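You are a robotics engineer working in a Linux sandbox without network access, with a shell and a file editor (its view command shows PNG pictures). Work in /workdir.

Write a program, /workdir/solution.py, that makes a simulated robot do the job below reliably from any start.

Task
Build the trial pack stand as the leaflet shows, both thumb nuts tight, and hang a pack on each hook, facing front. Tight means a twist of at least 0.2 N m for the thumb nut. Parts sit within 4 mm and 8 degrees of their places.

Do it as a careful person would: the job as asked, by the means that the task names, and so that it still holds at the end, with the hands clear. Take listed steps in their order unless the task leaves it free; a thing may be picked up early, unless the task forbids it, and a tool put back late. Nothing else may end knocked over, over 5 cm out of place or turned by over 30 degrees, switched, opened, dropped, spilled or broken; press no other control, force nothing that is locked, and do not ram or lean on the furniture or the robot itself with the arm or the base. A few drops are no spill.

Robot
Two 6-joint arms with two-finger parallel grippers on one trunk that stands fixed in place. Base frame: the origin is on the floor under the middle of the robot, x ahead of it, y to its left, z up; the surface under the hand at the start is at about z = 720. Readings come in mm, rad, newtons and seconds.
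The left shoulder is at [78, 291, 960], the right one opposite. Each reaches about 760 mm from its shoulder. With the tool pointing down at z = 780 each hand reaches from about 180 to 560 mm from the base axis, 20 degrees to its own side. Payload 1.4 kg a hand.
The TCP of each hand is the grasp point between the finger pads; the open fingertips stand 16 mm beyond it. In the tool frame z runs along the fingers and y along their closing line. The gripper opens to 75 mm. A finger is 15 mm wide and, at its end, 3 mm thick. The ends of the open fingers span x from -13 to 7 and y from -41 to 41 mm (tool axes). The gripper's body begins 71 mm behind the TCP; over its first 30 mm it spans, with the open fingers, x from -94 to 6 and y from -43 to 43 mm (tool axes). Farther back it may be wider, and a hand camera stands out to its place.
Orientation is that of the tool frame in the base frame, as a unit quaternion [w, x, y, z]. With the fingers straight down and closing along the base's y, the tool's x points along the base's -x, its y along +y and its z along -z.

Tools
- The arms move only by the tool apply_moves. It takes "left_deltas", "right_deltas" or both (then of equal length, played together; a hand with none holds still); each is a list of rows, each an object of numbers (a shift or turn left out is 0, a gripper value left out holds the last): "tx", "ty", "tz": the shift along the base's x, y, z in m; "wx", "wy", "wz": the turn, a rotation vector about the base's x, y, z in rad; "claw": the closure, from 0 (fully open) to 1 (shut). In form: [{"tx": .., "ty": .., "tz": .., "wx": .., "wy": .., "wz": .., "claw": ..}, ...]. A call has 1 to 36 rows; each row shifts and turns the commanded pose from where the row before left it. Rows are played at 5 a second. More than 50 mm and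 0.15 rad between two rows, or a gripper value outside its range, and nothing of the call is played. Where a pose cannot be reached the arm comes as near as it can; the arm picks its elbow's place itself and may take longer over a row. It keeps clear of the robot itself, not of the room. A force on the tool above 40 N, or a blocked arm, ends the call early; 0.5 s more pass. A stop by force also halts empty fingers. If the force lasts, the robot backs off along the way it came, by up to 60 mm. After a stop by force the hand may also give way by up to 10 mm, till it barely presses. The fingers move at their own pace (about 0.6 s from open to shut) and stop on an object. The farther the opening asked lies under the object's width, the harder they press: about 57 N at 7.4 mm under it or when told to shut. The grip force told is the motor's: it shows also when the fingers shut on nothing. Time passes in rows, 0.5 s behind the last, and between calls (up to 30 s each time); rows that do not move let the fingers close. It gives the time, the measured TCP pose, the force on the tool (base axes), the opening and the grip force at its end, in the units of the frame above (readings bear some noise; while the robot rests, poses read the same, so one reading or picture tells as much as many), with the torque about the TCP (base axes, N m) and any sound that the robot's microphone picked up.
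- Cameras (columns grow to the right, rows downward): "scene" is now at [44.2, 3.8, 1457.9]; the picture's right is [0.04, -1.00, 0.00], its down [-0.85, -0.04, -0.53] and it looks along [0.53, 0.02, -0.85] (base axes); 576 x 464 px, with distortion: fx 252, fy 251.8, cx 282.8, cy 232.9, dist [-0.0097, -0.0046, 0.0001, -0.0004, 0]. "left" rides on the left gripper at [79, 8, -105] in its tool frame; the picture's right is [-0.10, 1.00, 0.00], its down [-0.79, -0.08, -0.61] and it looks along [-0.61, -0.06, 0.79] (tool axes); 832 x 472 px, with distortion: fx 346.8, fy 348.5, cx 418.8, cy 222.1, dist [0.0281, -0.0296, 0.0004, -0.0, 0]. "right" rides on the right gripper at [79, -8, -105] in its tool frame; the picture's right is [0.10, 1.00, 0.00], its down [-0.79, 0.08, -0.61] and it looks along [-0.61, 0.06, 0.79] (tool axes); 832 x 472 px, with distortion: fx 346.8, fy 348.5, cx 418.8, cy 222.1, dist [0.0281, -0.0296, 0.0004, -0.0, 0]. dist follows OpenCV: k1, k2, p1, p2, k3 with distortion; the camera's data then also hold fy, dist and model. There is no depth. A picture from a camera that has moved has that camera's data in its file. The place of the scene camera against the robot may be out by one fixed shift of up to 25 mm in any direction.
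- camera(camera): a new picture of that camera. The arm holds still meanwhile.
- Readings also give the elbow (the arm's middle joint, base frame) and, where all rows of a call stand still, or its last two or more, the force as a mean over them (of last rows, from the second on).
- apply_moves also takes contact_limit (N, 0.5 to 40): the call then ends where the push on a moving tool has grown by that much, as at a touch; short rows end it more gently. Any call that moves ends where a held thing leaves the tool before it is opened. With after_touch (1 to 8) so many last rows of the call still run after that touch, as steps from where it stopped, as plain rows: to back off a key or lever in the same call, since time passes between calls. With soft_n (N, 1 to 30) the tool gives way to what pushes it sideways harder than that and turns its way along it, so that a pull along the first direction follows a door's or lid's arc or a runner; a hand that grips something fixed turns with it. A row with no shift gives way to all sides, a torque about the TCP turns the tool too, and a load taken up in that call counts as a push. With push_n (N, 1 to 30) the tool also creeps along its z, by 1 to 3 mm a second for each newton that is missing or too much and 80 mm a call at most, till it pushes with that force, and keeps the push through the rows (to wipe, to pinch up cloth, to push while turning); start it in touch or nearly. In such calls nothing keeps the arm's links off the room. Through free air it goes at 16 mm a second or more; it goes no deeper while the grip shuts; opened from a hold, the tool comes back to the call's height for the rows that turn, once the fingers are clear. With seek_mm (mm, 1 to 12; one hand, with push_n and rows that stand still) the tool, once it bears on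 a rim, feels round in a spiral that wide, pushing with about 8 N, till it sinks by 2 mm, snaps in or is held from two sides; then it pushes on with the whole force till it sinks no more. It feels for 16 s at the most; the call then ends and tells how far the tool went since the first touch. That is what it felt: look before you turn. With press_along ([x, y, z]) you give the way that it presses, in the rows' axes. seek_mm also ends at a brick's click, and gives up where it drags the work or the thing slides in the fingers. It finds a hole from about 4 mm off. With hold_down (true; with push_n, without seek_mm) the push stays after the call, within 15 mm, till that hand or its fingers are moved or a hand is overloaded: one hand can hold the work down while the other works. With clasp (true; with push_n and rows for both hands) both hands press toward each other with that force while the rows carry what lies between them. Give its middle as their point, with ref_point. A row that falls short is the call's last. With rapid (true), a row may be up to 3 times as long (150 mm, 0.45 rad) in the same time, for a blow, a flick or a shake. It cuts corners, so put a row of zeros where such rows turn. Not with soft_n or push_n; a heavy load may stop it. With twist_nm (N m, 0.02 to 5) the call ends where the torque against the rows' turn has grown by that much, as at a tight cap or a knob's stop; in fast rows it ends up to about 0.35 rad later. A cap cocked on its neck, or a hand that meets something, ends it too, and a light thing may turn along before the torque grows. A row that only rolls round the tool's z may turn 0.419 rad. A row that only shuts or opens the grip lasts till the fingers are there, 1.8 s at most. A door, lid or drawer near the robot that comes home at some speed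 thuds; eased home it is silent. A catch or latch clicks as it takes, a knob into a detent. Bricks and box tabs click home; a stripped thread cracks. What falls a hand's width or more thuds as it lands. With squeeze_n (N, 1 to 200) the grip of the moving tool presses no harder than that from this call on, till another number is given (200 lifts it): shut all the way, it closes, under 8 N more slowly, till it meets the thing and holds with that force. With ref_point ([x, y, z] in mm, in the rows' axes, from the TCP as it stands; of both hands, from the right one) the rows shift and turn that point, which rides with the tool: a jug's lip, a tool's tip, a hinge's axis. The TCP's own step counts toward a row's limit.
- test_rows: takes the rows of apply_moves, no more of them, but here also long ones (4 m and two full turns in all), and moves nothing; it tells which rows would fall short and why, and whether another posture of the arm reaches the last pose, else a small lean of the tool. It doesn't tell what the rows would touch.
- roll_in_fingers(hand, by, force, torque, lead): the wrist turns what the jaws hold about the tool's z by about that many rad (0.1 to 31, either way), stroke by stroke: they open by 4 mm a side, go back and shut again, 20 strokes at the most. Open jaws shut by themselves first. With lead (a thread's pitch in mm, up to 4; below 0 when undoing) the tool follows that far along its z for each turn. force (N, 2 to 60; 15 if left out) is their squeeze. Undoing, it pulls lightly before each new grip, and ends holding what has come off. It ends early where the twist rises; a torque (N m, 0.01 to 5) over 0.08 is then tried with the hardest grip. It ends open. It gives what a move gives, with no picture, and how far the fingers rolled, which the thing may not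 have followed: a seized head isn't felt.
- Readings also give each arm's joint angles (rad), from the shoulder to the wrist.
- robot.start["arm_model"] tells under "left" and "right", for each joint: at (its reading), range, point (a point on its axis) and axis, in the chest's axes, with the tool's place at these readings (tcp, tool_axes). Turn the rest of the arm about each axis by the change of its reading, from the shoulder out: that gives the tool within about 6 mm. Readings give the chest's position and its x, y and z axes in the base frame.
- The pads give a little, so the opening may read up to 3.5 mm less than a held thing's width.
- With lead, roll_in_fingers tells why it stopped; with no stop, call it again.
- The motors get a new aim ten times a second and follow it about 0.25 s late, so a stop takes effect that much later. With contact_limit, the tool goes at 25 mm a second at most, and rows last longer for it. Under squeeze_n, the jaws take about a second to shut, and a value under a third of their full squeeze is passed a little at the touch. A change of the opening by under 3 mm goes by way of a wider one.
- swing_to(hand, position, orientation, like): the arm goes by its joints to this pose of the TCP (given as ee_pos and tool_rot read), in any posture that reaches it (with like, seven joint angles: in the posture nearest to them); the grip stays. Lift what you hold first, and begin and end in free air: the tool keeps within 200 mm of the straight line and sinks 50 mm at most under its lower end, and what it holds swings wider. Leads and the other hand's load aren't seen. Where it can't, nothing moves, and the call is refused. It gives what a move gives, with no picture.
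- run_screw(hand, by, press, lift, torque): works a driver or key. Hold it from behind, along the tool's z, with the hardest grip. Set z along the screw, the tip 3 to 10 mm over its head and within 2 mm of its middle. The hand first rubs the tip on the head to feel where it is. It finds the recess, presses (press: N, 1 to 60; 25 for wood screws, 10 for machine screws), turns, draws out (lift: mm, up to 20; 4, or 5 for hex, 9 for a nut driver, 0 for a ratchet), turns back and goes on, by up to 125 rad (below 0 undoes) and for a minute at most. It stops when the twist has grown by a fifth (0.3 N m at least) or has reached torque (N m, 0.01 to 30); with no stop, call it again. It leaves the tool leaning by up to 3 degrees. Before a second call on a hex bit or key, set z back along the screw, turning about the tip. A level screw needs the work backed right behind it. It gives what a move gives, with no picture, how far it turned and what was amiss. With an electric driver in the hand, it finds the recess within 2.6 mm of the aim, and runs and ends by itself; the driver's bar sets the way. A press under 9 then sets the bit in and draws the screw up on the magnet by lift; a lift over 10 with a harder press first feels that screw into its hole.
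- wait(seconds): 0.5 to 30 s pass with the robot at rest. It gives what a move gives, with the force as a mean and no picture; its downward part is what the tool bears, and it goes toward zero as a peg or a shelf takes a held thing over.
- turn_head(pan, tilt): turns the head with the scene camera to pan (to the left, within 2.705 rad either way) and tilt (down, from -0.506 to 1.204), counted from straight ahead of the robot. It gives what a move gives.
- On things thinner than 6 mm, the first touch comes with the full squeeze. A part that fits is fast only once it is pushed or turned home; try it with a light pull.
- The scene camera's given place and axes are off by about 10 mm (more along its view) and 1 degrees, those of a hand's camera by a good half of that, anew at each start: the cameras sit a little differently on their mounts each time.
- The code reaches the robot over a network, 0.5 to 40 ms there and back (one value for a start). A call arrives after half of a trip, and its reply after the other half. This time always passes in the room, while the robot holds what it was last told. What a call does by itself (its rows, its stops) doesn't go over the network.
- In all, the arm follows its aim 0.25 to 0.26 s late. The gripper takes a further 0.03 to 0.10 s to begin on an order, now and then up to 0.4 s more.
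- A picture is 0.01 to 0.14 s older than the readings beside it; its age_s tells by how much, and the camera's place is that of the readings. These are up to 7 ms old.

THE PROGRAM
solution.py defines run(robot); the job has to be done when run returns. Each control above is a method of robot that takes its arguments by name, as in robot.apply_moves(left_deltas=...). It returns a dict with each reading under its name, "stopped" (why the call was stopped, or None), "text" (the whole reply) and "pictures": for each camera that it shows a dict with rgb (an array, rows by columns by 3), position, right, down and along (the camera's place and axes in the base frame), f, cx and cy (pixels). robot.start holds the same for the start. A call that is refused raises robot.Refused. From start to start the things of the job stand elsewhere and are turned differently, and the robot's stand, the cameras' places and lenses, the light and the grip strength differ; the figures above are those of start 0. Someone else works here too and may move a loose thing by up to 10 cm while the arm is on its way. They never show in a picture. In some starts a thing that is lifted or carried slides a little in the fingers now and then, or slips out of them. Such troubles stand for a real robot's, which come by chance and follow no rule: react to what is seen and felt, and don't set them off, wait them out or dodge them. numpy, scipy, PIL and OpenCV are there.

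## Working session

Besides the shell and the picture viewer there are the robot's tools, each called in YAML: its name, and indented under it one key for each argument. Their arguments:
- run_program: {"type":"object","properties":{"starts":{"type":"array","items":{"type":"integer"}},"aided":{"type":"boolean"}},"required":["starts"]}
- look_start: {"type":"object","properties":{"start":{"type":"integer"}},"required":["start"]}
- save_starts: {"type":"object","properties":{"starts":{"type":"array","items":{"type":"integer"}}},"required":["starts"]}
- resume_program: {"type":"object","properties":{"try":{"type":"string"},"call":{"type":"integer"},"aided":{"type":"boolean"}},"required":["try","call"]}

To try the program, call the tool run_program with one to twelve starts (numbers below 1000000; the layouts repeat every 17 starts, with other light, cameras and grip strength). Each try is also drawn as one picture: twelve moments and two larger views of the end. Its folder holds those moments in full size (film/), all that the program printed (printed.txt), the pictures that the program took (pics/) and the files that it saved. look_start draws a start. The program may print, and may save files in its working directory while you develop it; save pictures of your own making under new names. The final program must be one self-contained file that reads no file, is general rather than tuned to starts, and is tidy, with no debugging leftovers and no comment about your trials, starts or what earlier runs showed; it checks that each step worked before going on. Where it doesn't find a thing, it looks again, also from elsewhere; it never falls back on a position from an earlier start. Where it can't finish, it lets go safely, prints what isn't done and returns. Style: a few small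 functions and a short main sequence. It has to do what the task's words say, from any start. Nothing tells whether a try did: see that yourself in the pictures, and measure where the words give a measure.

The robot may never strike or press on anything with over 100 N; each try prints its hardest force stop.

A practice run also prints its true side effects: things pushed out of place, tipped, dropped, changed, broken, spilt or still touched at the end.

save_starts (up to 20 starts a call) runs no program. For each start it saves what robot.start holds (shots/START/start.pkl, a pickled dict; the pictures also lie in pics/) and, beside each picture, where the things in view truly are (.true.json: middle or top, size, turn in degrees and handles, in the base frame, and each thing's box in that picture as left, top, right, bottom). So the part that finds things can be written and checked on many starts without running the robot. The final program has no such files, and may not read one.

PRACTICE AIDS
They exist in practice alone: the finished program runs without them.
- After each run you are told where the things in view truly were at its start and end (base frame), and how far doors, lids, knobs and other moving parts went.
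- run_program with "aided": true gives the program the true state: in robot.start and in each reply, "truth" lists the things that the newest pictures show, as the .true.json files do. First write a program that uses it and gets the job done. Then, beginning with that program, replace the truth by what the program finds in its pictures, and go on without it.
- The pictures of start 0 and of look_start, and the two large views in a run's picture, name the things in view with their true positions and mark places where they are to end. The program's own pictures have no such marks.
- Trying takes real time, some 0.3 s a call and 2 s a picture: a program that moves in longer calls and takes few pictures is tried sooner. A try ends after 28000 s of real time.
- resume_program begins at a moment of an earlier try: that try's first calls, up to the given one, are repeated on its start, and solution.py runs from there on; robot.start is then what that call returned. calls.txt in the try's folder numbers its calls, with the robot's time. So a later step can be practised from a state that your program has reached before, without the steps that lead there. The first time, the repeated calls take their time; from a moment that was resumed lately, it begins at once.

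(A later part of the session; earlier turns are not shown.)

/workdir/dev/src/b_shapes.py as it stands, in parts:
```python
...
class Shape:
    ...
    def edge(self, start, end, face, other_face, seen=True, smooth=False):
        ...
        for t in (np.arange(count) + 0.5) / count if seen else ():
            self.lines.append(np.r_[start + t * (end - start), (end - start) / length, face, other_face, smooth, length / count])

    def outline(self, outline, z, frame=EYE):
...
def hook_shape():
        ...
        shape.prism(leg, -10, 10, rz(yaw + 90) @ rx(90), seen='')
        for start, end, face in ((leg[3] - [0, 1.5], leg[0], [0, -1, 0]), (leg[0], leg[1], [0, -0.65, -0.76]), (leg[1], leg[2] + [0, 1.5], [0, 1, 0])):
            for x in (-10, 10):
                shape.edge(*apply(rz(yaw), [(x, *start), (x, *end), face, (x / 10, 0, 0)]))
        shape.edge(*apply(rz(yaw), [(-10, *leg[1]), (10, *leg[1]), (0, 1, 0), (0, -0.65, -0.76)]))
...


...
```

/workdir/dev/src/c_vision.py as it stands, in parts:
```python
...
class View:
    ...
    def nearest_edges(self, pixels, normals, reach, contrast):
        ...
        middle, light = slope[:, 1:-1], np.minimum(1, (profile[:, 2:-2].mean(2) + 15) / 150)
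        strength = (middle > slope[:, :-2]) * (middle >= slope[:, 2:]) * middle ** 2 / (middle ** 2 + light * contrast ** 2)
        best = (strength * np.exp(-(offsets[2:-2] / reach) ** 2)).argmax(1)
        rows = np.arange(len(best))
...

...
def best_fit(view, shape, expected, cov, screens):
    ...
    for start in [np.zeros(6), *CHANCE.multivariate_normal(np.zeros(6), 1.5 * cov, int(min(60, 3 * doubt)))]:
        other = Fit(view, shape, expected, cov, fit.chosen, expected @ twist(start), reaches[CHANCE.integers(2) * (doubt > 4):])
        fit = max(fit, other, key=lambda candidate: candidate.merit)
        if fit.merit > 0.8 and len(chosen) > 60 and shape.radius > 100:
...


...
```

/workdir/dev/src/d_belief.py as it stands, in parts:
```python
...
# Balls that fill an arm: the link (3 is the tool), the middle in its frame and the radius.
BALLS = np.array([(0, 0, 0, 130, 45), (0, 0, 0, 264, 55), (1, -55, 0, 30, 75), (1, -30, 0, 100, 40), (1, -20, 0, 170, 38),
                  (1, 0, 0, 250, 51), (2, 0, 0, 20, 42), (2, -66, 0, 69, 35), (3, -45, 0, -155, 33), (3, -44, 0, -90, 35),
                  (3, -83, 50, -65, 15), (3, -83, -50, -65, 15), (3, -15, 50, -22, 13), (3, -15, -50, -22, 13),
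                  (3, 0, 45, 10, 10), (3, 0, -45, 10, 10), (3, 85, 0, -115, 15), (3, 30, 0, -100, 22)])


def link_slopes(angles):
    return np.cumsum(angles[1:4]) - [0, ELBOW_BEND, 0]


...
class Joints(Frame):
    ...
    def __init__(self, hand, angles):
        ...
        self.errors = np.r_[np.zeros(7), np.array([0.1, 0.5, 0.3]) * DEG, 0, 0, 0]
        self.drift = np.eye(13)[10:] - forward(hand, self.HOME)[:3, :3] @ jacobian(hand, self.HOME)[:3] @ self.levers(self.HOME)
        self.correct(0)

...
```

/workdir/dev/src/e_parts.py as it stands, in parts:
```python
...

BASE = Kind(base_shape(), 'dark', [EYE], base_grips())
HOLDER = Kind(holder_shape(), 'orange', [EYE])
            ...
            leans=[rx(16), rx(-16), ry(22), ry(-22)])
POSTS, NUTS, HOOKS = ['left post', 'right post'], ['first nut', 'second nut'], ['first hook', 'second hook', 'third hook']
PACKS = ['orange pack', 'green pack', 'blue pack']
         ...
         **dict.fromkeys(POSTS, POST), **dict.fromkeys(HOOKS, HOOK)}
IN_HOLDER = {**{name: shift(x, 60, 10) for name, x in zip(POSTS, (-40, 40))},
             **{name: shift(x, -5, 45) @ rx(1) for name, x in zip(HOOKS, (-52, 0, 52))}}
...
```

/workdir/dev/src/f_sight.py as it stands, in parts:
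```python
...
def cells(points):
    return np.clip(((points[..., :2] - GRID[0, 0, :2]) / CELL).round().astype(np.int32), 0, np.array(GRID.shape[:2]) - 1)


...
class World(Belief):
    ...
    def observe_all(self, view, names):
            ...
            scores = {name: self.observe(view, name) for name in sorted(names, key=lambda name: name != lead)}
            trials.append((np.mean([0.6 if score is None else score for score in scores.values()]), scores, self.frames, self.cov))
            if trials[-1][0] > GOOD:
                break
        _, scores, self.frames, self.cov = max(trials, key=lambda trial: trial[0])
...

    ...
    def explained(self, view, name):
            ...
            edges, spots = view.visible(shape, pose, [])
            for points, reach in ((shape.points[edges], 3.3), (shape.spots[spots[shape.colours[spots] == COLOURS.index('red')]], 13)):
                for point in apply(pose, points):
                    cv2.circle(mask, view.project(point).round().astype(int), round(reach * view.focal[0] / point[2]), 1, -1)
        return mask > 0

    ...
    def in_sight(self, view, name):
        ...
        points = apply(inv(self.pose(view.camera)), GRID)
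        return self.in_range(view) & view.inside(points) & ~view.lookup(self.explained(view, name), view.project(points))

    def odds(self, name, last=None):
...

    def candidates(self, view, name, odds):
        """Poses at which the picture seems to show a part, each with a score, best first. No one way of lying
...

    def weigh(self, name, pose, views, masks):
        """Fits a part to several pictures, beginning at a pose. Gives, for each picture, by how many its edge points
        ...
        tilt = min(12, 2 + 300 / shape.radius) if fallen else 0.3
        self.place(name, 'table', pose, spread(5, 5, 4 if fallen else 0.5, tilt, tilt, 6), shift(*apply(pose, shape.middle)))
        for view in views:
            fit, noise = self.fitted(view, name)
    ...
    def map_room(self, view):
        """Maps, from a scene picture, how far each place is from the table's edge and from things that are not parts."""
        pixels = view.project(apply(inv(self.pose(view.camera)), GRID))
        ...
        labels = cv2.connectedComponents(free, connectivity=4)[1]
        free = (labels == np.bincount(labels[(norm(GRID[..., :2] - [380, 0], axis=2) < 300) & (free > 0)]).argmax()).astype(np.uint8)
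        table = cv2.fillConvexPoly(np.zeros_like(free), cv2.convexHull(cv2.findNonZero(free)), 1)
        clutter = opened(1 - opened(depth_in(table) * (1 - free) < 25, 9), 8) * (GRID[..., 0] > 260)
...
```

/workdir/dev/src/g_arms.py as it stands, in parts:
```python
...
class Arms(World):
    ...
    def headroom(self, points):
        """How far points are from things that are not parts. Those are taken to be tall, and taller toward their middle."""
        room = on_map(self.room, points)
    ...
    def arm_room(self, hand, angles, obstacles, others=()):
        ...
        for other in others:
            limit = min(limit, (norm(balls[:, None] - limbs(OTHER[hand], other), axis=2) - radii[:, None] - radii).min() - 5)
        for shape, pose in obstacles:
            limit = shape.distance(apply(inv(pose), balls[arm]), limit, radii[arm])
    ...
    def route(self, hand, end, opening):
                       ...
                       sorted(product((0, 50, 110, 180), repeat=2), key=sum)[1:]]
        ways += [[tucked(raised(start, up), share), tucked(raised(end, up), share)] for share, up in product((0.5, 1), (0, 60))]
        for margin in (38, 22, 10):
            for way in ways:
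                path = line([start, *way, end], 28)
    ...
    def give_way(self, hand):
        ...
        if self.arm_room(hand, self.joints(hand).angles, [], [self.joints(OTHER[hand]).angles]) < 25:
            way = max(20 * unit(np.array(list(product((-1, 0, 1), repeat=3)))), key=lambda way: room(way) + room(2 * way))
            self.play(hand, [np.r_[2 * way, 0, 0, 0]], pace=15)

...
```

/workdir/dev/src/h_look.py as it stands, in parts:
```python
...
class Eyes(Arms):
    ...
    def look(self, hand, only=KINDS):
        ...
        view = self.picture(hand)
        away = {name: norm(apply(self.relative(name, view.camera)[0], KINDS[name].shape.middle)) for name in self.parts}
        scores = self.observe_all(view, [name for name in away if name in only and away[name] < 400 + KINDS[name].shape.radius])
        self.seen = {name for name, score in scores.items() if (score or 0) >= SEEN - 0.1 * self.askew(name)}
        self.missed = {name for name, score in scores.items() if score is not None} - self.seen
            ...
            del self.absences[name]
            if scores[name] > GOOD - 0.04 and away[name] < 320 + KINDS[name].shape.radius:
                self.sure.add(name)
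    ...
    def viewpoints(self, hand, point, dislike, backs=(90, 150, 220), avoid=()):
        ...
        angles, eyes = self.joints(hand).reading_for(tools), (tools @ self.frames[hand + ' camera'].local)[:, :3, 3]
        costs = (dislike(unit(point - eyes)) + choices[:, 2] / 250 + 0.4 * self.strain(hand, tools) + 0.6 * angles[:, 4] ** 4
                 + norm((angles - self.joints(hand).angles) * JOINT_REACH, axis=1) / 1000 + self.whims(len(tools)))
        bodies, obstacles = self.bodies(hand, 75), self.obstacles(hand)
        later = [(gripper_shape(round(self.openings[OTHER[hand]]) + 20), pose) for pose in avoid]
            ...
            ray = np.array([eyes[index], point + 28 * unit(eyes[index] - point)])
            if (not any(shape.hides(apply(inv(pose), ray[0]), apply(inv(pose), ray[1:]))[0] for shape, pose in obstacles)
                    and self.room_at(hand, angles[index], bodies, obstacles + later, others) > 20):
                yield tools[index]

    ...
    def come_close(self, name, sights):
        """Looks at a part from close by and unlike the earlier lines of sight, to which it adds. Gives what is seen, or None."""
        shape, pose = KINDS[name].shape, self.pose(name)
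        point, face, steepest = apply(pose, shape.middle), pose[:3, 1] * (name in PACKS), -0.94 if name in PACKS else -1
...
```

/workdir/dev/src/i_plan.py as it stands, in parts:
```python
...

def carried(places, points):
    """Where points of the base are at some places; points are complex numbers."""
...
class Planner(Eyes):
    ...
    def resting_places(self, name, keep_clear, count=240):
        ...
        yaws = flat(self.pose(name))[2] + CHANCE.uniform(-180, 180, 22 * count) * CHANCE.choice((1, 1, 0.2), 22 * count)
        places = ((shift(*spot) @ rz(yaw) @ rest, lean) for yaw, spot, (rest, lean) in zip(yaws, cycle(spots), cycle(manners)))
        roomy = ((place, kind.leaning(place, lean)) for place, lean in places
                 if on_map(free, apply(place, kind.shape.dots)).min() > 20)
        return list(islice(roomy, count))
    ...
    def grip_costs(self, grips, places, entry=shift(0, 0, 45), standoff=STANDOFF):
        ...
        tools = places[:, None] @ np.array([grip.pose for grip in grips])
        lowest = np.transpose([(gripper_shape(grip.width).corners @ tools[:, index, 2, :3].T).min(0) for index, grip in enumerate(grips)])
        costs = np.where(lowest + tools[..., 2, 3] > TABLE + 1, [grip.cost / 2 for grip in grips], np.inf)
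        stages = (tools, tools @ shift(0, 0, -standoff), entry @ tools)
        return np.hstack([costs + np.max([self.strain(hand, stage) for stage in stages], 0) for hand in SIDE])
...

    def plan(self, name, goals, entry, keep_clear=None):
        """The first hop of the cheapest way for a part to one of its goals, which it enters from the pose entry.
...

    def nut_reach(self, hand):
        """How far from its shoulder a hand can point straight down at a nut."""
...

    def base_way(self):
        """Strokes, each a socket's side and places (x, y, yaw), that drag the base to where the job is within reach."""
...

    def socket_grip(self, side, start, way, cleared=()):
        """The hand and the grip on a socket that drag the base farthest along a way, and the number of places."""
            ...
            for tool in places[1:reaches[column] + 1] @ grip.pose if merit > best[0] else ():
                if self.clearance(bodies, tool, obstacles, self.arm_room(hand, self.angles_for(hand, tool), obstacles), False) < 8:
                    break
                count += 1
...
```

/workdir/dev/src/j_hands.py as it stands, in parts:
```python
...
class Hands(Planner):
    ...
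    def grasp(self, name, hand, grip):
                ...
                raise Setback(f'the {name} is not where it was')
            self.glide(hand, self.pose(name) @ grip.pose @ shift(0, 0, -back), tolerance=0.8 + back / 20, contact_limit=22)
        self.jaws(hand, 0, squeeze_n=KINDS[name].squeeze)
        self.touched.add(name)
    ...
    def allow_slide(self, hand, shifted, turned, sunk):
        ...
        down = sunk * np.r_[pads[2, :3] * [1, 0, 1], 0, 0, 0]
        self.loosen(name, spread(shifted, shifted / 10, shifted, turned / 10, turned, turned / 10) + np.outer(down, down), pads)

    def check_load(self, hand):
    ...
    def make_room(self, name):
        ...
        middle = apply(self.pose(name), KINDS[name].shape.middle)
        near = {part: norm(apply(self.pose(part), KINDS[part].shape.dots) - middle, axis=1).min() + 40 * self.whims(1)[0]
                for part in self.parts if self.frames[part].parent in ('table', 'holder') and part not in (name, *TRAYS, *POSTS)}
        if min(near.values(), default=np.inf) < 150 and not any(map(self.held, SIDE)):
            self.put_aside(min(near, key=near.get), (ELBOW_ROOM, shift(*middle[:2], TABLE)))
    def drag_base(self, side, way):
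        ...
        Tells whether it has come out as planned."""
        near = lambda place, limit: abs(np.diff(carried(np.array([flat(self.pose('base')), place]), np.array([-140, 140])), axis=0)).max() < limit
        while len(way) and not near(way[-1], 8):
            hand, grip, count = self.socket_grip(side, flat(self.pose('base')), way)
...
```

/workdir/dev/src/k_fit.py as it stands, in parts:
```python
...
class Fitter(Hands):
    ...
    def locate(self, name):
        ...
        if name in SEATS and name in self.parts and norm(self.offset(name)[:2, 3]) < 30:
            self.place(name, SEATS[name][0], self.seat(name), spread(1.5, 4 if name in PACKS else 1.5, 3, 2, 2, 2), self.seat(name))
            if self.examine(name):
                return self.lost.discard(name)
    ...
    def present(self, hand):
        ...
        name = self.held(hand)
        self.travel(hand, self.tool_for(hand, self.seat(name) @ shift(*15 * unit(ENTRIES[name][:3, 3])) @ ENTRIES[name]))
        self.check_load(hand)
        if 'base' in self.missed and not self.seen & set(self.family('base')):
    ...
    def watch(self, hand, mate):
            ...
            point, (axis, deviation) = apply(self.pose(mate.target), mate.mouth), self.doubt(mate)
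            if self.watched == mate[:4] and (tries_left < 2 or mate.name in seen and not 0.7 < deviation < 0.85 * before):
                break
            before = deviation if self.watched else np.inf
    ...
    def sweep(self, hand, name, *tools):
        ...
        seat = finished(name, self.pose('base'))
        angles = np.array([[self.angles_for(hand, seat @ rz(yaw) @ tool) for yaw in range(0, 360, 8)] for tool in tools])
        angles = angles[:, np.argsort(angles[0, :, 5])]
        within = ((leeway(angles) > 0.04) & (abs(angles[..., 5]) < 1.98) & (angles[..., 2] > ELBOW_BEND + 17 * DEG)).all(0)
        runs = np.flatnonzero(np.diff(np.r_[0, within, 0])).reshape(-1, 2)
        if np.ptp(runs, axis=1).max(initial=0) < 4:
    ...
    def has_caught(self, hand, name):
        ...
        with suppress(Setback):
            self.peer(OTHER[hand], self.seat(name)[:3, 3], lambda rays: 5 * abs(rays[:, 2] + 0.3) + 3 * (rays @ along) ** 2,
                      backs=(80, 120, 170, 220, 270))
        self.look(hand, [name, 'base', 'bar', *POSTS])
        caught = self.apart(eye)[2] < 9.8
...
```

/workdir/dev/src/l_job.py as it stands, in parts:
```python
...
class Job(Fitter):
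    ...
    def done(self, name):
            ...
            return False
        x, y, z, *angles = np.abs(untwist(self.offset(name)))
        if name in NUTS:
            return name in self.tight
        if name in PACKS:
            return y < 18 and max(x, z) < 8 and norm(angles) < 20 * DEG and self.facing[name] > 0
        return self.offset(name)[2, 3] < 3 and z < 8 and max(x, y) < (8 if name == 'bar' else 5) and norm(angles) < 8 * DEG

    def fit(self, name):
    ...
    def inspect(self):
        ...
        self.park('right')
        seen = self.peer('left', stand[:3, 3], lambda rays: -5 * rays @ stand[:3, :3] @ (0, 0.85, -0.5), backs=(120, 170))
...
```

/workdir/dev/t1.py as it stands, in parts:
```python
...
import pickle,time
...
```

```bash
cd /workdir/dev; cat > /tmp/e.py <<'EOF'
from ed import sub, cut
sub('b_shapes.py', """            self.lines.append(np.r_[start + t * (end - start), (end - start) / length, face, other_face, smooth, length / count])
""", """            point = start + t * (end - start)
            self.lines.append(np.r_[point, (end - start) / length, face, other_face, smooth, length / count])
""")
sub('b_shapes.py', """        for start, end, face in ((leg[3] - [0, 1.5], leg[0], [0, -1, 0]), (leg[0], leg[1], [0, -0.65, -0.76]), (leg[1], leg[2] + [0, 1.5], [0, 1, 0])):
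""", """        for start, end, face in ((leg[3] - [0, 1.5], leg[0], [0, -1, 0]), (leg[0], leg[1], [0, -0.65, -0.76]),
                                 (leg[1], leg[2] + [0, 1.5], [0, 1, 0])):
""")
sub('c_vision.py', """        strength = (middle > slope[:, :-2]) * (middle >= slope[:, 2:]) * middle ** 2 / (middle ** 2 + light * contrast ** 2)
""", """        peaks = (middle > slope[:, :-2]) & (middle >= slope[:, 2:])
        strength = peaks * middle ** 2 / (middle ** 2 + light * contrast ** 2)
""")
sub('c_vision.py', """        other = Fit(view, shape, expected, cov, fit.chosen, expected @ twist(start), reaches[CHANCE.integers(2) * (doubt > 4):])
""", """        skipped = CHANCE.integers(2) * (doubt > 4)
        other = Fit(view, shape, expected, cov, fit.chosen, expected @ twist(start), reaches[skipped:])
""")
cut('d_belief.py', "BALLS = np.array(", "def link_slopes", """BALLS = np.array([(0, 0, 0, 130, 45), (0, 0, 0, 264, 55), (1, -55, 0, 30, 75), (1, -30, 0, 100, 40),
                  (1, -20, 0, 170, 38), (1, 0, 0, 250, 51), (2, 0, 0, 20, 42), (2, -66, 0, 69, 35),
                  (3, -45, 0, -155, 33), (3, -44, 0, -90, 35), (3, -83, 50, -65, 15), (3, -83, -50, -65, 15),
                  (3, -15, 50, -22, 13), (3, -15, -50, -22, 13), (3, 0, 45, 10, 10), (3, 0, -45, 10, 10),
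                  (3, 85, 0, -115, 15), (3, 30, 0, -100, 22)])


""")
sub('d_belief.py', """        self.drift = np.eye(13)[10:] - forward(hand, self.HOME)[:3, :3] @ jacobian(hand, self.HOME)[:3] @ self.levers(self.HOME)
""", """        at_home = forward(hand, self.HOME)[:3, :3] @ jacobian(hand, self.HOME)[:3] @ self.levers(self.HOME)
        self.drift = np.eye(13)[10:] - at_home
""")
cut('e_parts.py', "POSTS, NUTS, HOOKS = [", "IN_HOLDER", """POSTS, NUTS = ['left post', 'right post'], ['first nut', 'second nut']
HOOKS, PACKS = ['first hook', 'second hook', 'third hook'], ['orange pack', 'green pack', 'blue pack']
KINDS = {'base': BASE, 'holder': HOLDER, 'bar': BAR, **dict.fromkeys(NUTS, NUT),
         **{name: pack_kind(name.split()[0]) for name in PACKS},
         **dict.fromkeys(POSTS, POST), **dict.fromkeys(HOOKS, HOOK)}
""")
sub('e_parts.py', """BASE = Kind(""", """def pack_kind(colour):
    rests = [EYE, rx(90), rx(-90), ry(90), ry(-90)]
    return Kind(pack_shape(colour), colour, rests, pack_grips(), face=LABEL, squeeze=20)


BASE = Kind(""")
sub('f_sight.py', """    return np.clip(((points[..., :2] - GRID[0, 0, :2]) / CELL).round().astype(np.int32), 0, np.array(GRID.shape[:2]) - 1)
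""", """    indices = ((points[..., :2] - GRID[0, 0, :2]) / CELL).round().astype(np.int32)
    return np.clip(indices, 0, np.array(GRID.shape[:2]) - 1)
""")
sub('f_sight.py', """            trials.append((np.mean([0.6 if score is None else score for score in scores.values()]), scores, self.frames, self.cov))
            if trials[-1][0] > GOOD:
""", """            merit = np.mean([0.6 if score is None else score for score in scores.values()])
            trials.append((merit, scores, self.frames, self.cov))
            if merit > GOOD:
""")
sub('f_sight.py', """            for points, reach in ((shape.points[edges], 3.3), (shape.spots[spots[shape.colours[spots] == COLOURS.index('red')]], 13)):
                for point in apply(pose, points):
                    cv2.circle(mask, view.project(point).round().astype(int), round(reach * view.focal[0] / point[2]), 1, -1)
""", """            printed = spots[shape.colours[spots] == COLOURS.index('red')]
            for points, reach in ((shape.points[edges], 3.3), (shape.spots[printed], 13)):
                for point in apply(pose, points):
                    radius = round(reach * view.focal[0] / point[2])
                    cv2.circle(mask, view.project(point).round().astype(int), radius, 1, -1)
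""")
sub('f_sight.py', """        return self.in_range(view) & view.inside(points) & ~view.lookup(self.explained(view, name), view.project(points))
""", """        hidden = view.lookup(self.explained(view, name), view.project(points))
        return self.in_range(view) & view.inside(points) & ~hidden
""")
cut('f_sight.py', "    def candidates(", "    def weigh(", '''    def grounds(self, view, name, odds):
        """The places on the table and the trays at which to look for a part, and the picture's colours.
        For a part that has fallen the trays count as pale, like the table."""
        places, colours = GRID[(odds > 0) & self.in_range(view)], view.colours().copy()
        for part in self.trays(name):
            tray, back = KINDS[part].shape, inv(self.pose(part))
            on_it = (np.abs(apply(back, places)[:, :2]) < tray.high[:2]).all(1)
            places = places + np.outer(on_it, [0, 0, TRAYS[part]])
            if name in self.fallen:
                outline = self.silhouettes(view, [(tray, back @ self.pose(view.camera), 0)], 4)
                colours[..., COLOURS.index('pale')] |= outline
        return places, colours

    def candidates(self, view, name, odds):
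        """Poses at which the picture seems to show a part, each with a score, best first. No one way of lying
        crowds out the others."""
        kind, back, screens = KINDS[name], inv(self.pose(view.camera)), self.explained(view, name)
        places, colours = self.grounds(view, name, odds)
        hints = colours[..., COLOURS.index(kind.colour)] if kind.colour else np.abs(view.edges(1.5)) > 0.4
        hints = cv2.dilate((hints & ~screens).astype(np.uint8), np.ones((7, 7), np.uint8)) > 0
        found, rests, twin = [], self.rests(name), kind.twins[len(kind.twins) // 2]
        for rest in rests:
            middles = apply(back, places[:, None] + apply(rest, kind.shape.middle) * [[1], [1.8]])
            likely = places[(view.inside(middles) & view.lookup(hints, view.project(middles))).any(1)]
            tiles, scored = (likely[:, :2] // 100) @ [1, 100], []
            for tile in np.unique(tiles):
                scored += search_tile(view, back, kind.shape, likely[tiles == tile], rest, screens, colours)
            best = distinct([(score * on_map(odds, pose[:3, 3]) ** 0.15, pose) for score, pose in scored], twin)
            found += [(score * 0.88 ** (rank * (len(rests) > 1)), pose) for rank, (score, pose) in enumerate(best)]
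        return distinct(found, twin)

''')
sub('f_sight.py', """        self.place(name, 'table', pose, spread(5, 5, 4 if fallen else 0.5, tilt, tilt, 6), shift(*apply(pose, shape.middle)))
""", """        middle = shift(*apply(pose, shape.middle))
        self.place(name, 'table', pose, spread(5, 5, 4 if fallen else 0.5, tilt, tilt, 6), middle)
""")
sub('f_sight.py', '''"""Maps, from a scene picture, how far each place is from the table's edge and from things that are not parts."""''',
 '''"""Maps how far each place is from the table's edge and from things that are not parts."""''')
sub('f_sight.py', """        free = (labels == np.bincount(labels[(norm(GRID[..., :2] - [380, 0], axis=2) < 300) & (free > 0)]).argmax()).astype(np.uint8)
""", """        ahead = (norm(GRID[..., :2] - [380, 0], axis=2) < 300) & (free > 0)
        free = (labels == np.bincount(labels[ahead]).argmax()).astype(np.uint8)
""")
sub('g_arms.py', '''"""How far points are from things that are not parts. Those are taken to be tall, and taller toward their middle."""''',
 '''"""How far points are from things that are not parts; those are taken to be tall, most so in their middle."""''')
sub('g_arms.py', """            limit = min(limit, (norm(balls[:, None] - limbs(OTHER[hand], other), axis=2) - radii[:, None] - radii).min() - 5)
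""", """            apart = norm(balls[:, None] - limbs(OTHER[hand], other), axis=2) - radii[:, None] - radii
            limit = min(limit, apart.min() - 5)
""")
sub('g_arms.py', """        ways += [[tucked(raised(start, up), share), tucked(raised(end, up), share)] for share, up in product((0.5, 1), (0, 60))]
""", """        ways += [[tucked(raised(start, up), share), tucked(raised(end, up), share)]
                 for share, up in product((0.5, 1), (0, 60))]
""")
sub('g_arms.py', """            way = max(20 * unit(np.array(list(product((-1, 0, 1), repeat=3)))), key=lambda way: room(way) + room(2 * way))
""", """            ways = 20 * unit(np.array(list(product((-1, 0, 1), repeat=3))))
            way = max(ways, key=lambda way: room(way) + room(2 * way))
""")
sub('h_look.py', """        away = {name: norm(apply(self.relative(name, view.camera)[0], KINDS[name].shape.middle)) for name in self.parts}
        scores = self.observe_all(view, [name for name in away if name in only and away[name] < 400 + KINDS[name].shape.radius])
""", """        shapes = {name: KINDS[name].shape for name in self.parts if name in only}
        away = {name: norm(apply(self.relative(name, view.camera)[0], shape.middle)) - shape.radius
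                for name, shape in shapes.items()}
        scores = self.observe_all(view, [name for name in away if away[name] < 400])
""")
sub('h_look.py', "away[name] < 320 + KINDS[name].shape.radius:", "away[name] < 320:")
sub('h_look.py', """        costs = (dislike(unit(point - eyes)) + choices[:, 2] / 250 + 0.4 * self.strain(hand, tools) + 0.6 * angles[:, 4] ** 4
                 + norm((angles - self.joints(hand).angles) * JOINT_REACH, axis=1) / 1000 + self.whims(len(tools)))
""", """        costs = dislike(unit(point - eyes)) + choices[:, 2] / 250 + self.whims(len(tools))
        costs += 0.4 * self.strain(hand, tools) + 0.6 * angles[:, 4] ** 4
        costs += norm((angles - self.joints(hand).angles) * JOINT_REACH, axis=1) / 1000
""")
sub('h_look.py', """            if (not any(shape.hides(apply(inv(pose), ray[0]), apply(inv(pose), ray[1:]))[0] for shape, pose in obstacles)
                    and self.room_at(hand, angles[index], bodies, obstacles + later, others) > 20):
""", """            hidden = (shape.hides(apply(inv(pose), ray[0]), apply(inv(pose), ray[1:]))[0] for shape, pose in obstacles)
            if not any(hidden) and self.room_at(hand, angles[index], bodies, obstacles + later, others) > 20:
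""")
sub('h_look.py', '''"""Looks at a part from close by and unlike the earlier lines of sight, to which it adds. Gives what is seen, or None."""''',
'''"""Looks at a part from close by and unlike the earlier lines of sight, to which it adds.
        Gives what is seen, or None."""''')
sub('i_plan.py', """        places = ((shift(*spot) @ rz(yaw) @ rest, lean) for yaw, spot, (rest, lean) in zip(yaws, cycle(spots), cycle(manners)))
""", """        places = ((shift(*spot) @ rz(yaw) @ rest, lean)
                  for yaw, spot, (rest, lean) in zip(yaws, cycle(spots), cycle(manners)))
""")
sub('i_plan.py', """        lowest = np.transpose([(gripper_shape(grip.width).corners @ tools[:, index, 2, :3].T).min(0) for index, grip in enumerate(grips)])
""", """        lowest = np.transpose([(gripper_shape(grip.width).corners @ tools[:, index, 2, :3].T).min(0)
                               for index, grip in enumerate(grips)])
""")
cut('i_plan.py', "    def plan(self", "    def nut_reach", '''    def hop_costs(self, name, goals, entry, keep_clear):
        """The poses in which a part is taken up and let go: its own, its goals and places between. With them come
        the costs of doing so with each grip, as far as the arms' reach goes."""
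        grips, choices = KINDS[name].grips, list(product(SIDE, KINDS[name].grips))
        between_ = self.resting_places(name, keep_clear, 240 + 120 * min(3, self.setbacks))
        places = np.swapaxes([(pose, pose) for pose in (self.pose(name), *goals)] + between_, 0, 1)
        costs = np.array([self.grip_costs(grips, poses) for poses in places]) + self.whims(len(choices))
        costs[0, 0] += [2.5 * self.mishaps[name, grip.pitch] for _, grip in choices]
        costs[1] += [[self.exposure(name, place) + (not np.allclose(place, let_go))] for place, let_go in zip(*places)]
        costs[1, 1:len(goals) + 1] = self.grip_costs(grips, np.array(goals), entry, 25) + [
            0 if grip.fits and NUT_HANDS.get(name, hand) == hand else np.inf for hand, grip in choices]
        if self.frames[name].parent in SIDE:
            nearest = min(grips, key=lambda grip: size(untwist(self.frames[name].local @ grip.pose)))
            costs[0, 0] = [0 if choice == (self.frames[name].parent, nearest) else np.inf for choice in choices]
        return places, costs

    def plan(self, name, goals, entry, keep_clear=None):
        """The first hop of the cheapest way for a part to one of its goals, which it enters from the pose entry.
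        With keep_clear the part is only put aside. The room for the hand is checked only on the cheapest ways."""
        choices, obstacles = list(product(SIDE, KINDS[name].grips)), self.obstacles(name, *SIDE)
        places, costs = self.hop_costs(name, goals, entry, keep_clear or [])
        checked = np.zeros(costs.shape, bool)
        checked[0, 0] = self.frames[name].parent in SIDE
        for _ in range(1500):
            total, way = cheapest_way(*costs, len(goals), keep_clear is None)
            if total == np.inf:
                break
            stops = [stop for start, column, end in way for stop in ((0, start, column), (1, end, column))]
            fresh = next((stop for stop in stops if not checked[stop]), None)
            arriving, index, column = fresh or stops[1]
            (hand, grip), place = choices[column], places[arriving, index]
            if not fresh:
                return Hop(hand, grip, *places[:, index], index <= len(goals))
            if index == 0 or index > len(goals):
                costs[fresh] += self.tightness(name, hand, grip, place, obstacles + (keep_clear or []) * bool(index))
            elif keep_clear is None:
                costs[fresh] += (self.tightness(name, hand, grip, place, obstacles)
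                                 + self.tightness(name, hand, grip, entry @ place, obstacles, (0, 35)))
            checked[fresh] = True
            costs += 0.02 * ~checked
        raise Hemmed(name)

''')
cut('i_plan.py', "    def base_way(self", "    def socket_grip", '''    def drag_rating(self, loose):
        """A function that gives the costs of ways for the base: for coming near fixed things, for the arms' reach,
        for the loose parts that have to make way, and for where the ways end."""
        holder = vacancy([(HOLDER.shape, self.pose('holder'))])
        fixed = np.min([self.room, self.floor + 20, self.inland + 15, holder], 0)
        rim = BASE.shape.dots[BASE.shape.dots[:, 2] == FEET][::3]
        room_now = on_map(fixed, apply(self.pose('base'), rim)).min()
        outlines = {name: apply(self.pose(name), dots[::len(dots) // 8])[:, :2] @ [1, 1j]
                    for name in loose for dots in [KINDS[name].shape.dots]}

        def costs(sides, ways):
            points = carried(ways, rim[:, :2] @ [1, 1j])
            room = on_map(fixed, np.stack([points.real, points.imag], -1)).min(3)
            cost = (np.maximum(0, 22 - room) ** 2).mean((1, 2)) / 25 + (np.maximum(0, 25 - room[:, -1, -1]) / 10) ** 2
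            cost += (np.maximum(0, min(12, room_now) - room.min((1, 2))) / 5) ** 2
            sockets = carried(ways, (sides * SOCKET_X + 1j * SOCKET_Y)[:, None, None])
            lengths = abs(sockets[:, :, -1, 0] - sockets[:, :, 0, 0])
            strain = np.maximum(abs(sockets - SHOULDERS).min(3) - SOCKET_REACH, 260 - sockets[..., 0].real).clip(0)
            cost += (0.5 + lengths / 400 + (strain.max(2) / 40) ** 2).sum(1)
            for name, outline in outlines.items():
                local = (outline - carried(ways, 0)) * np.exp(-1j * ways[..., 2:] * DEG)
                apart = np.maximum(abs(local.real) - 140, abs(local.imag) - 60).min((1, 2, 3))
                cost += np.clip((28 - apart) / 10, 0, 1) * (3 if name in HOOKS else 0.8)
            return cost + self.awkwardness(ways[:, -1, -1])
        return costs

    def base_way(self):
        """Strokes, each a socket's side and places (x, y, yaw), that drag the base to where the job is within reach."""
        start = flat(self.pose('base'))
        loose = [name for name in self.parts if name not in self.family('base') + self.family('holder')]
        costs = self.drag_rating(loose)
        found = [best_strokes(start, first * (-1) ** np.arange(count), costs)
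                 for count, first, _ in product((1, 2, 3, 4, 5), (-1, 1), range(3))]
        for _, strokes in sorted(found, key=lambda entry: entry[0] + self.whims(1)[0] / 2):
            with suppress(Setback):
                for begin, (side, way) in zip([start] + [way[-1] for _, way in strokes], strokes):
                    self.socket_grip(side, begin, way, loose)
                return strokes
        raise Setback('there is no way for the base')

''')
sub('i_plan.py', '''def carried(places, points):''', '''def best_strokes(start, sides, costs):
    """Searches, by sampling ever closer round the best, for the points to draw the sockets to in turn.
    Gives the cost and the strokes."""
    mean = np.c_[np.full(len(sides), 440.0), 30 - sides * SOCKET_X]
    deviation = np.where(np.arange(len(sides)) < len(sides) - 2, 140.0, 50)[:, None]
    for count in [400] + [80] * 4 * len(sides):
        plans, strokes = CHANCE.normal(mean, deviation, (count, len(sides), 2)), [np.broadcast_to(start, (count, 1, 3))]
        for side, goals in zip(sides, (plans @ [1, 1j]).T):
            strokes.append(trail(strokes[-1][:, -1], side, goals))
        ways = np.stack(strokes[1:], 1)
        totals = costs(sides, ways)
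        elite = plans[np.argsort(totals)[:10]]
        mean, deviation = elite.mean(0), 0.3 * deviation + 0.7 * elite.std(0)
    return totals.min(), list(zip(sides, ways[totals.argmin()]))


def carried(places, points):''')
sub('i_plan.py', """                if self.clearance(bodies, tool, obstacles, self.arm_room(hand, self.angles_for(hand, tool), obstacles), False) < 8:
""", """                room = self.arm_room(hand, self.angles_for(hand, tool), obstacles)
                if self.clearance(bodies, tool, obstacles, room, table=False) < 8:
""")
sub('j_hands.py', """            self.glide(hand, self.pose(name) @ grip.pose @ shift(0, 0, -back), tolerance=0.8 + back / 20, contact_limit=22)
""", """            goal = self.pose(name) @ grip.pose @ shift(0, 0, -back)
            self.glide(hand, goal, tolerance=0.8 + back / 20, contact_limit=22)
""")
sub('j_hands.py', """        self.loosen(name, spread(shifted, shifted / 10, shifted, turned / 10, turned, turned / 10) + np.outer(down, down), pads)
""", """        slide = spread(shifted, shifted / 10, shifted, turned / 10, turned, turned / 10)
        self.loosen(name, slide + np.outer(down, down), pads)
""")
sub('j_hands.py', """        near = {part: norm(apply(self.pose(part), KINDS[part].shape.dots) - middle, axis=1).min() + 40 * self.whims(1)[0]
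                for part in self.parts if self.frames[part].parent in ('table', 'holder') and part not in (name, *TRAYS, *POSTS)}
""", """        others = [part for part in self.parts
                  if self.frames[part].parent in ('table', 'holder') and part not in (name, *TRAYS, *POSTS)]
        near = {part: norm(apply(self.pose(part), KINDS[part].shape.dots) - middle, axis=1).min() + 40 * whim
                for part, whim in zip(others, self.whims(len(others)))}
""")
sub('j_hands.py', """        near = lambda place, limit: abs(np.diff(carried(np.array([flat(self.pose('base')), place]), np.array([-140, 140])), axis=0)).max() < limit
""", """        ends = lambda place: carried(place, np.array([-140, 140]))
        near = lambda place, limit: abs(ends(flat(self.pose('base'))) - ends(place)).max() < limit
""")
sub('k_fit.py', """            self.place(name, SEATS[name][0], self.seat(name), spread(1.5, 4 if name in PACKS else 1.5, 3, 2, 2, 2), self.seat(name))
""", """            play = spread(1.5, 4 if name in PACKS else 1.5, 3, 2, 2, 2)
            self.place(name, SEATS[name][0], self.seat(name), play, self.seat(name))
""")
sub('k_fit.py', """        self.travel(hand, self.tool_for(hand, self.seat(name) @ shift(*15 * unit(ENTRIES[name][:3, 3])) @ ENTRIES[name]))
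""", """        before_entry = shift(*15 * unit(ENTRIES[name][:3, 3])) @ ENTRIES[name]
        self.travel(hand, self.tool_for(hand, self.seat(name) @ before_entry))
""")
sub('k_fit.py', """            if self.watched == mate[:4] and (tries_left < 2 or mate.name in seen and not 0.7 < deviation < 0.85 * before):
""", """            more_to_gain = mate.name not in seen or 0.7 < deviation < 0.85 * before
            if self.watched == mate[:4] and (tries_left < 2 or not more_to_gain):
""")
sub('k_fit.py', """        angles = np.array([[self.angles_for(hand, seat @ rz(yaw) @ tool) for yaw in range(0, 360, 8)] for tool in tools])
""", """        yaws = range(0, 360, 8)
        angles = np.array([[self.angles_for(hand, seat @ rz(yaw) @ tool) for yaw in yaws] for tool in tools])
""")
sub('k_fit.py', """        within = ((leeway(angles) > 0.04) & (abs(angles[..., 5]) < 1.98) & (angles[..., 2] > ELBOW_BEND + 17 * DEG)).all(0)
""", """        bent = angles[..., 2] > ELBOW_BEND + 17 * DEG
        within = (bent & (leeway(angles) > 0.04) & (abs(angles[..., 5]) < 1.98)).all(0)
""")
sub('k_fit.py', """            self.peer(OTHER[hand], self.seat(name)[:3, 3], lambda rays: 5 * abs(rays[:, 2] + 0.3) + 3 * (rays @ along) ** 2,
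                      backs=(80, 120, 170, 220, 270))
""", """            dislike = lambda rays: 5 * abs(rays[:, 2] + 0.3) + 3 * (rays @ along) ** 2
            self.peer(OTHER[hand], self.seat(name)[:3, 3], dislike, backs=(80, 120, 170, 220, 270))
""")
sub('l_job.py', """        x, y, z, *angles = np.abs(untwist(self.offset(name)))
""", """        x, y, z, *angles = untwist(self.offset(name))
""")
sub('l_job.py', """            return y < 18 and max(x, z) < 8 and norm(angles) < 20 * DEG and self.facing[name] > 0
        return self.offset(name)[2, 3] < 3 and z < 8 and max(x, y) < (8 if name == 'bar' else 5) and norm(angles) < 8 * DEG
""", """            return abs(y) < 18 and max(abs(x), abs(z)) < 8 and norm(angles) < 20 * DEG and self.facing[name] > 0
        return -8 < z < 3 and max(abs(x), abs(y)) < (8 if name == 'bar' else 5) and norm(angles) < 8 * DEG
""")
sub('l_job.py', """        seen = self.peer('left', stand[:3, 3], lambda rays: -5 * rays @ stand[:3, :3] @ (0, 0.85, -0.5), backs=(120, 170))
""", """        sight = stand[:3, :3] @ (0, 0.85, -0.5)
        seen = self.peer('left', stand[:3, 3], lambda rays: -5 * rays @ sight, backs=(120, 170))
""")
EOF
PYTHONPATH=. python3 /tmp/e.py; awk 'length>120{print length": "FILENAME": "$0}' src/*.py; python3 /tmp/p1.py | cut -c1-150; cat > /tmp/p2.py <<'EOF'
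import sys;sys.path.insert(0,'/workdir/dev')
from lib import *
import time
np.set_printoptions(precision=1,suppress=True,linewidth=200)
for r in ('058_start78/ck_0082','058_start75/'+sorted(glob.glob('/workdir/runs/058_start75/ck_*'))[2][-11:-4]):
    j=offline(f'/workdir/runs/{r}.pkl');t0=time.time()
    print([(s,w[-1]) for s,w in j.base_way()],time.time()-t0)
EOF
python3 /tmp/p2.py; python3 /tmp/b1.py | head -6
```

```text
{'base': np.float64(0.8130789986187188), 'green pack': np.float64(0.7888983641971125), 'orange pack': np.float64(0.8644802685211219), 'left post': np.
0082 [ 195.7 -124.5  720. ] [('left', 0, 90, 1.2), ('left', 0, 105, 1.5), ('right', -20, -114, 0.0), ('right', -20, -99, 0.4), ('right', 0, -105, 1.5)
3.2915730558579606 3.277381612201452
0295 [ 195.7 -124.5  720. ] [('left', 0, 90, 1.2), ('left', 0, 105, 1.5), ('right', 0, 105, 1.5)]
3.2778324517531217 3.2778324517531217
0645 [ 195.7 -124.5  720. ] [('left', 0, 90, 1.2), ('left', 0, 105, 1.5), ('right', 0, 105, 1.5)]
right 0 [290.   -25.   720.01]
4.883498907089233
0796 [ 195.7 -124.5  720. ] [('left', 0, 90, 1.2), ('left', 0, 105, 1.5), ('right', -40, -120, 1.3), ('right', -20, -114, 0.0), ('right', -20, -99, 0.
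right -20 [230.   -75.   720.01]
4.332458734512329
[(np.int64(-1), array([383.8, 186.3,  21.1])), (np.int64(1), array([371.9,  28.2, -37.7])), (np.int64(-1), array([436.1,  62.9, -67.7])), (np.int64(1), array([394.4,  29.1, -89.6]))] 5.415289878845215
[(np.int64(-1), array([380.4, 356.8,   2.3])), (np.int64(1), array([387.7, 141.4, -68.4])), (np.int64(-1), array([437.1, 126.8, -89.5])), (np.int64(1), array([ 400.2,  102.1, -106. ]))] 5.767413854598999
107 ([309.0, 201.0, 731.0], -77.0)
   0.61 [305. 195. 729.] [1.  0.3 0. ] -75 0.55
   0.47 [305. 210. 729.] [1.  0.3 0. ] -75 0.51
   0.43 [305. 200. 732.] [0. 0. 1.] 105 0.81
   0.40 [310. 180. 729.] [1.  0.3 0. ] -75 0.43
   0.39 [320. 155. 729.] [1.  0.3 0. ] 105 0.43
```

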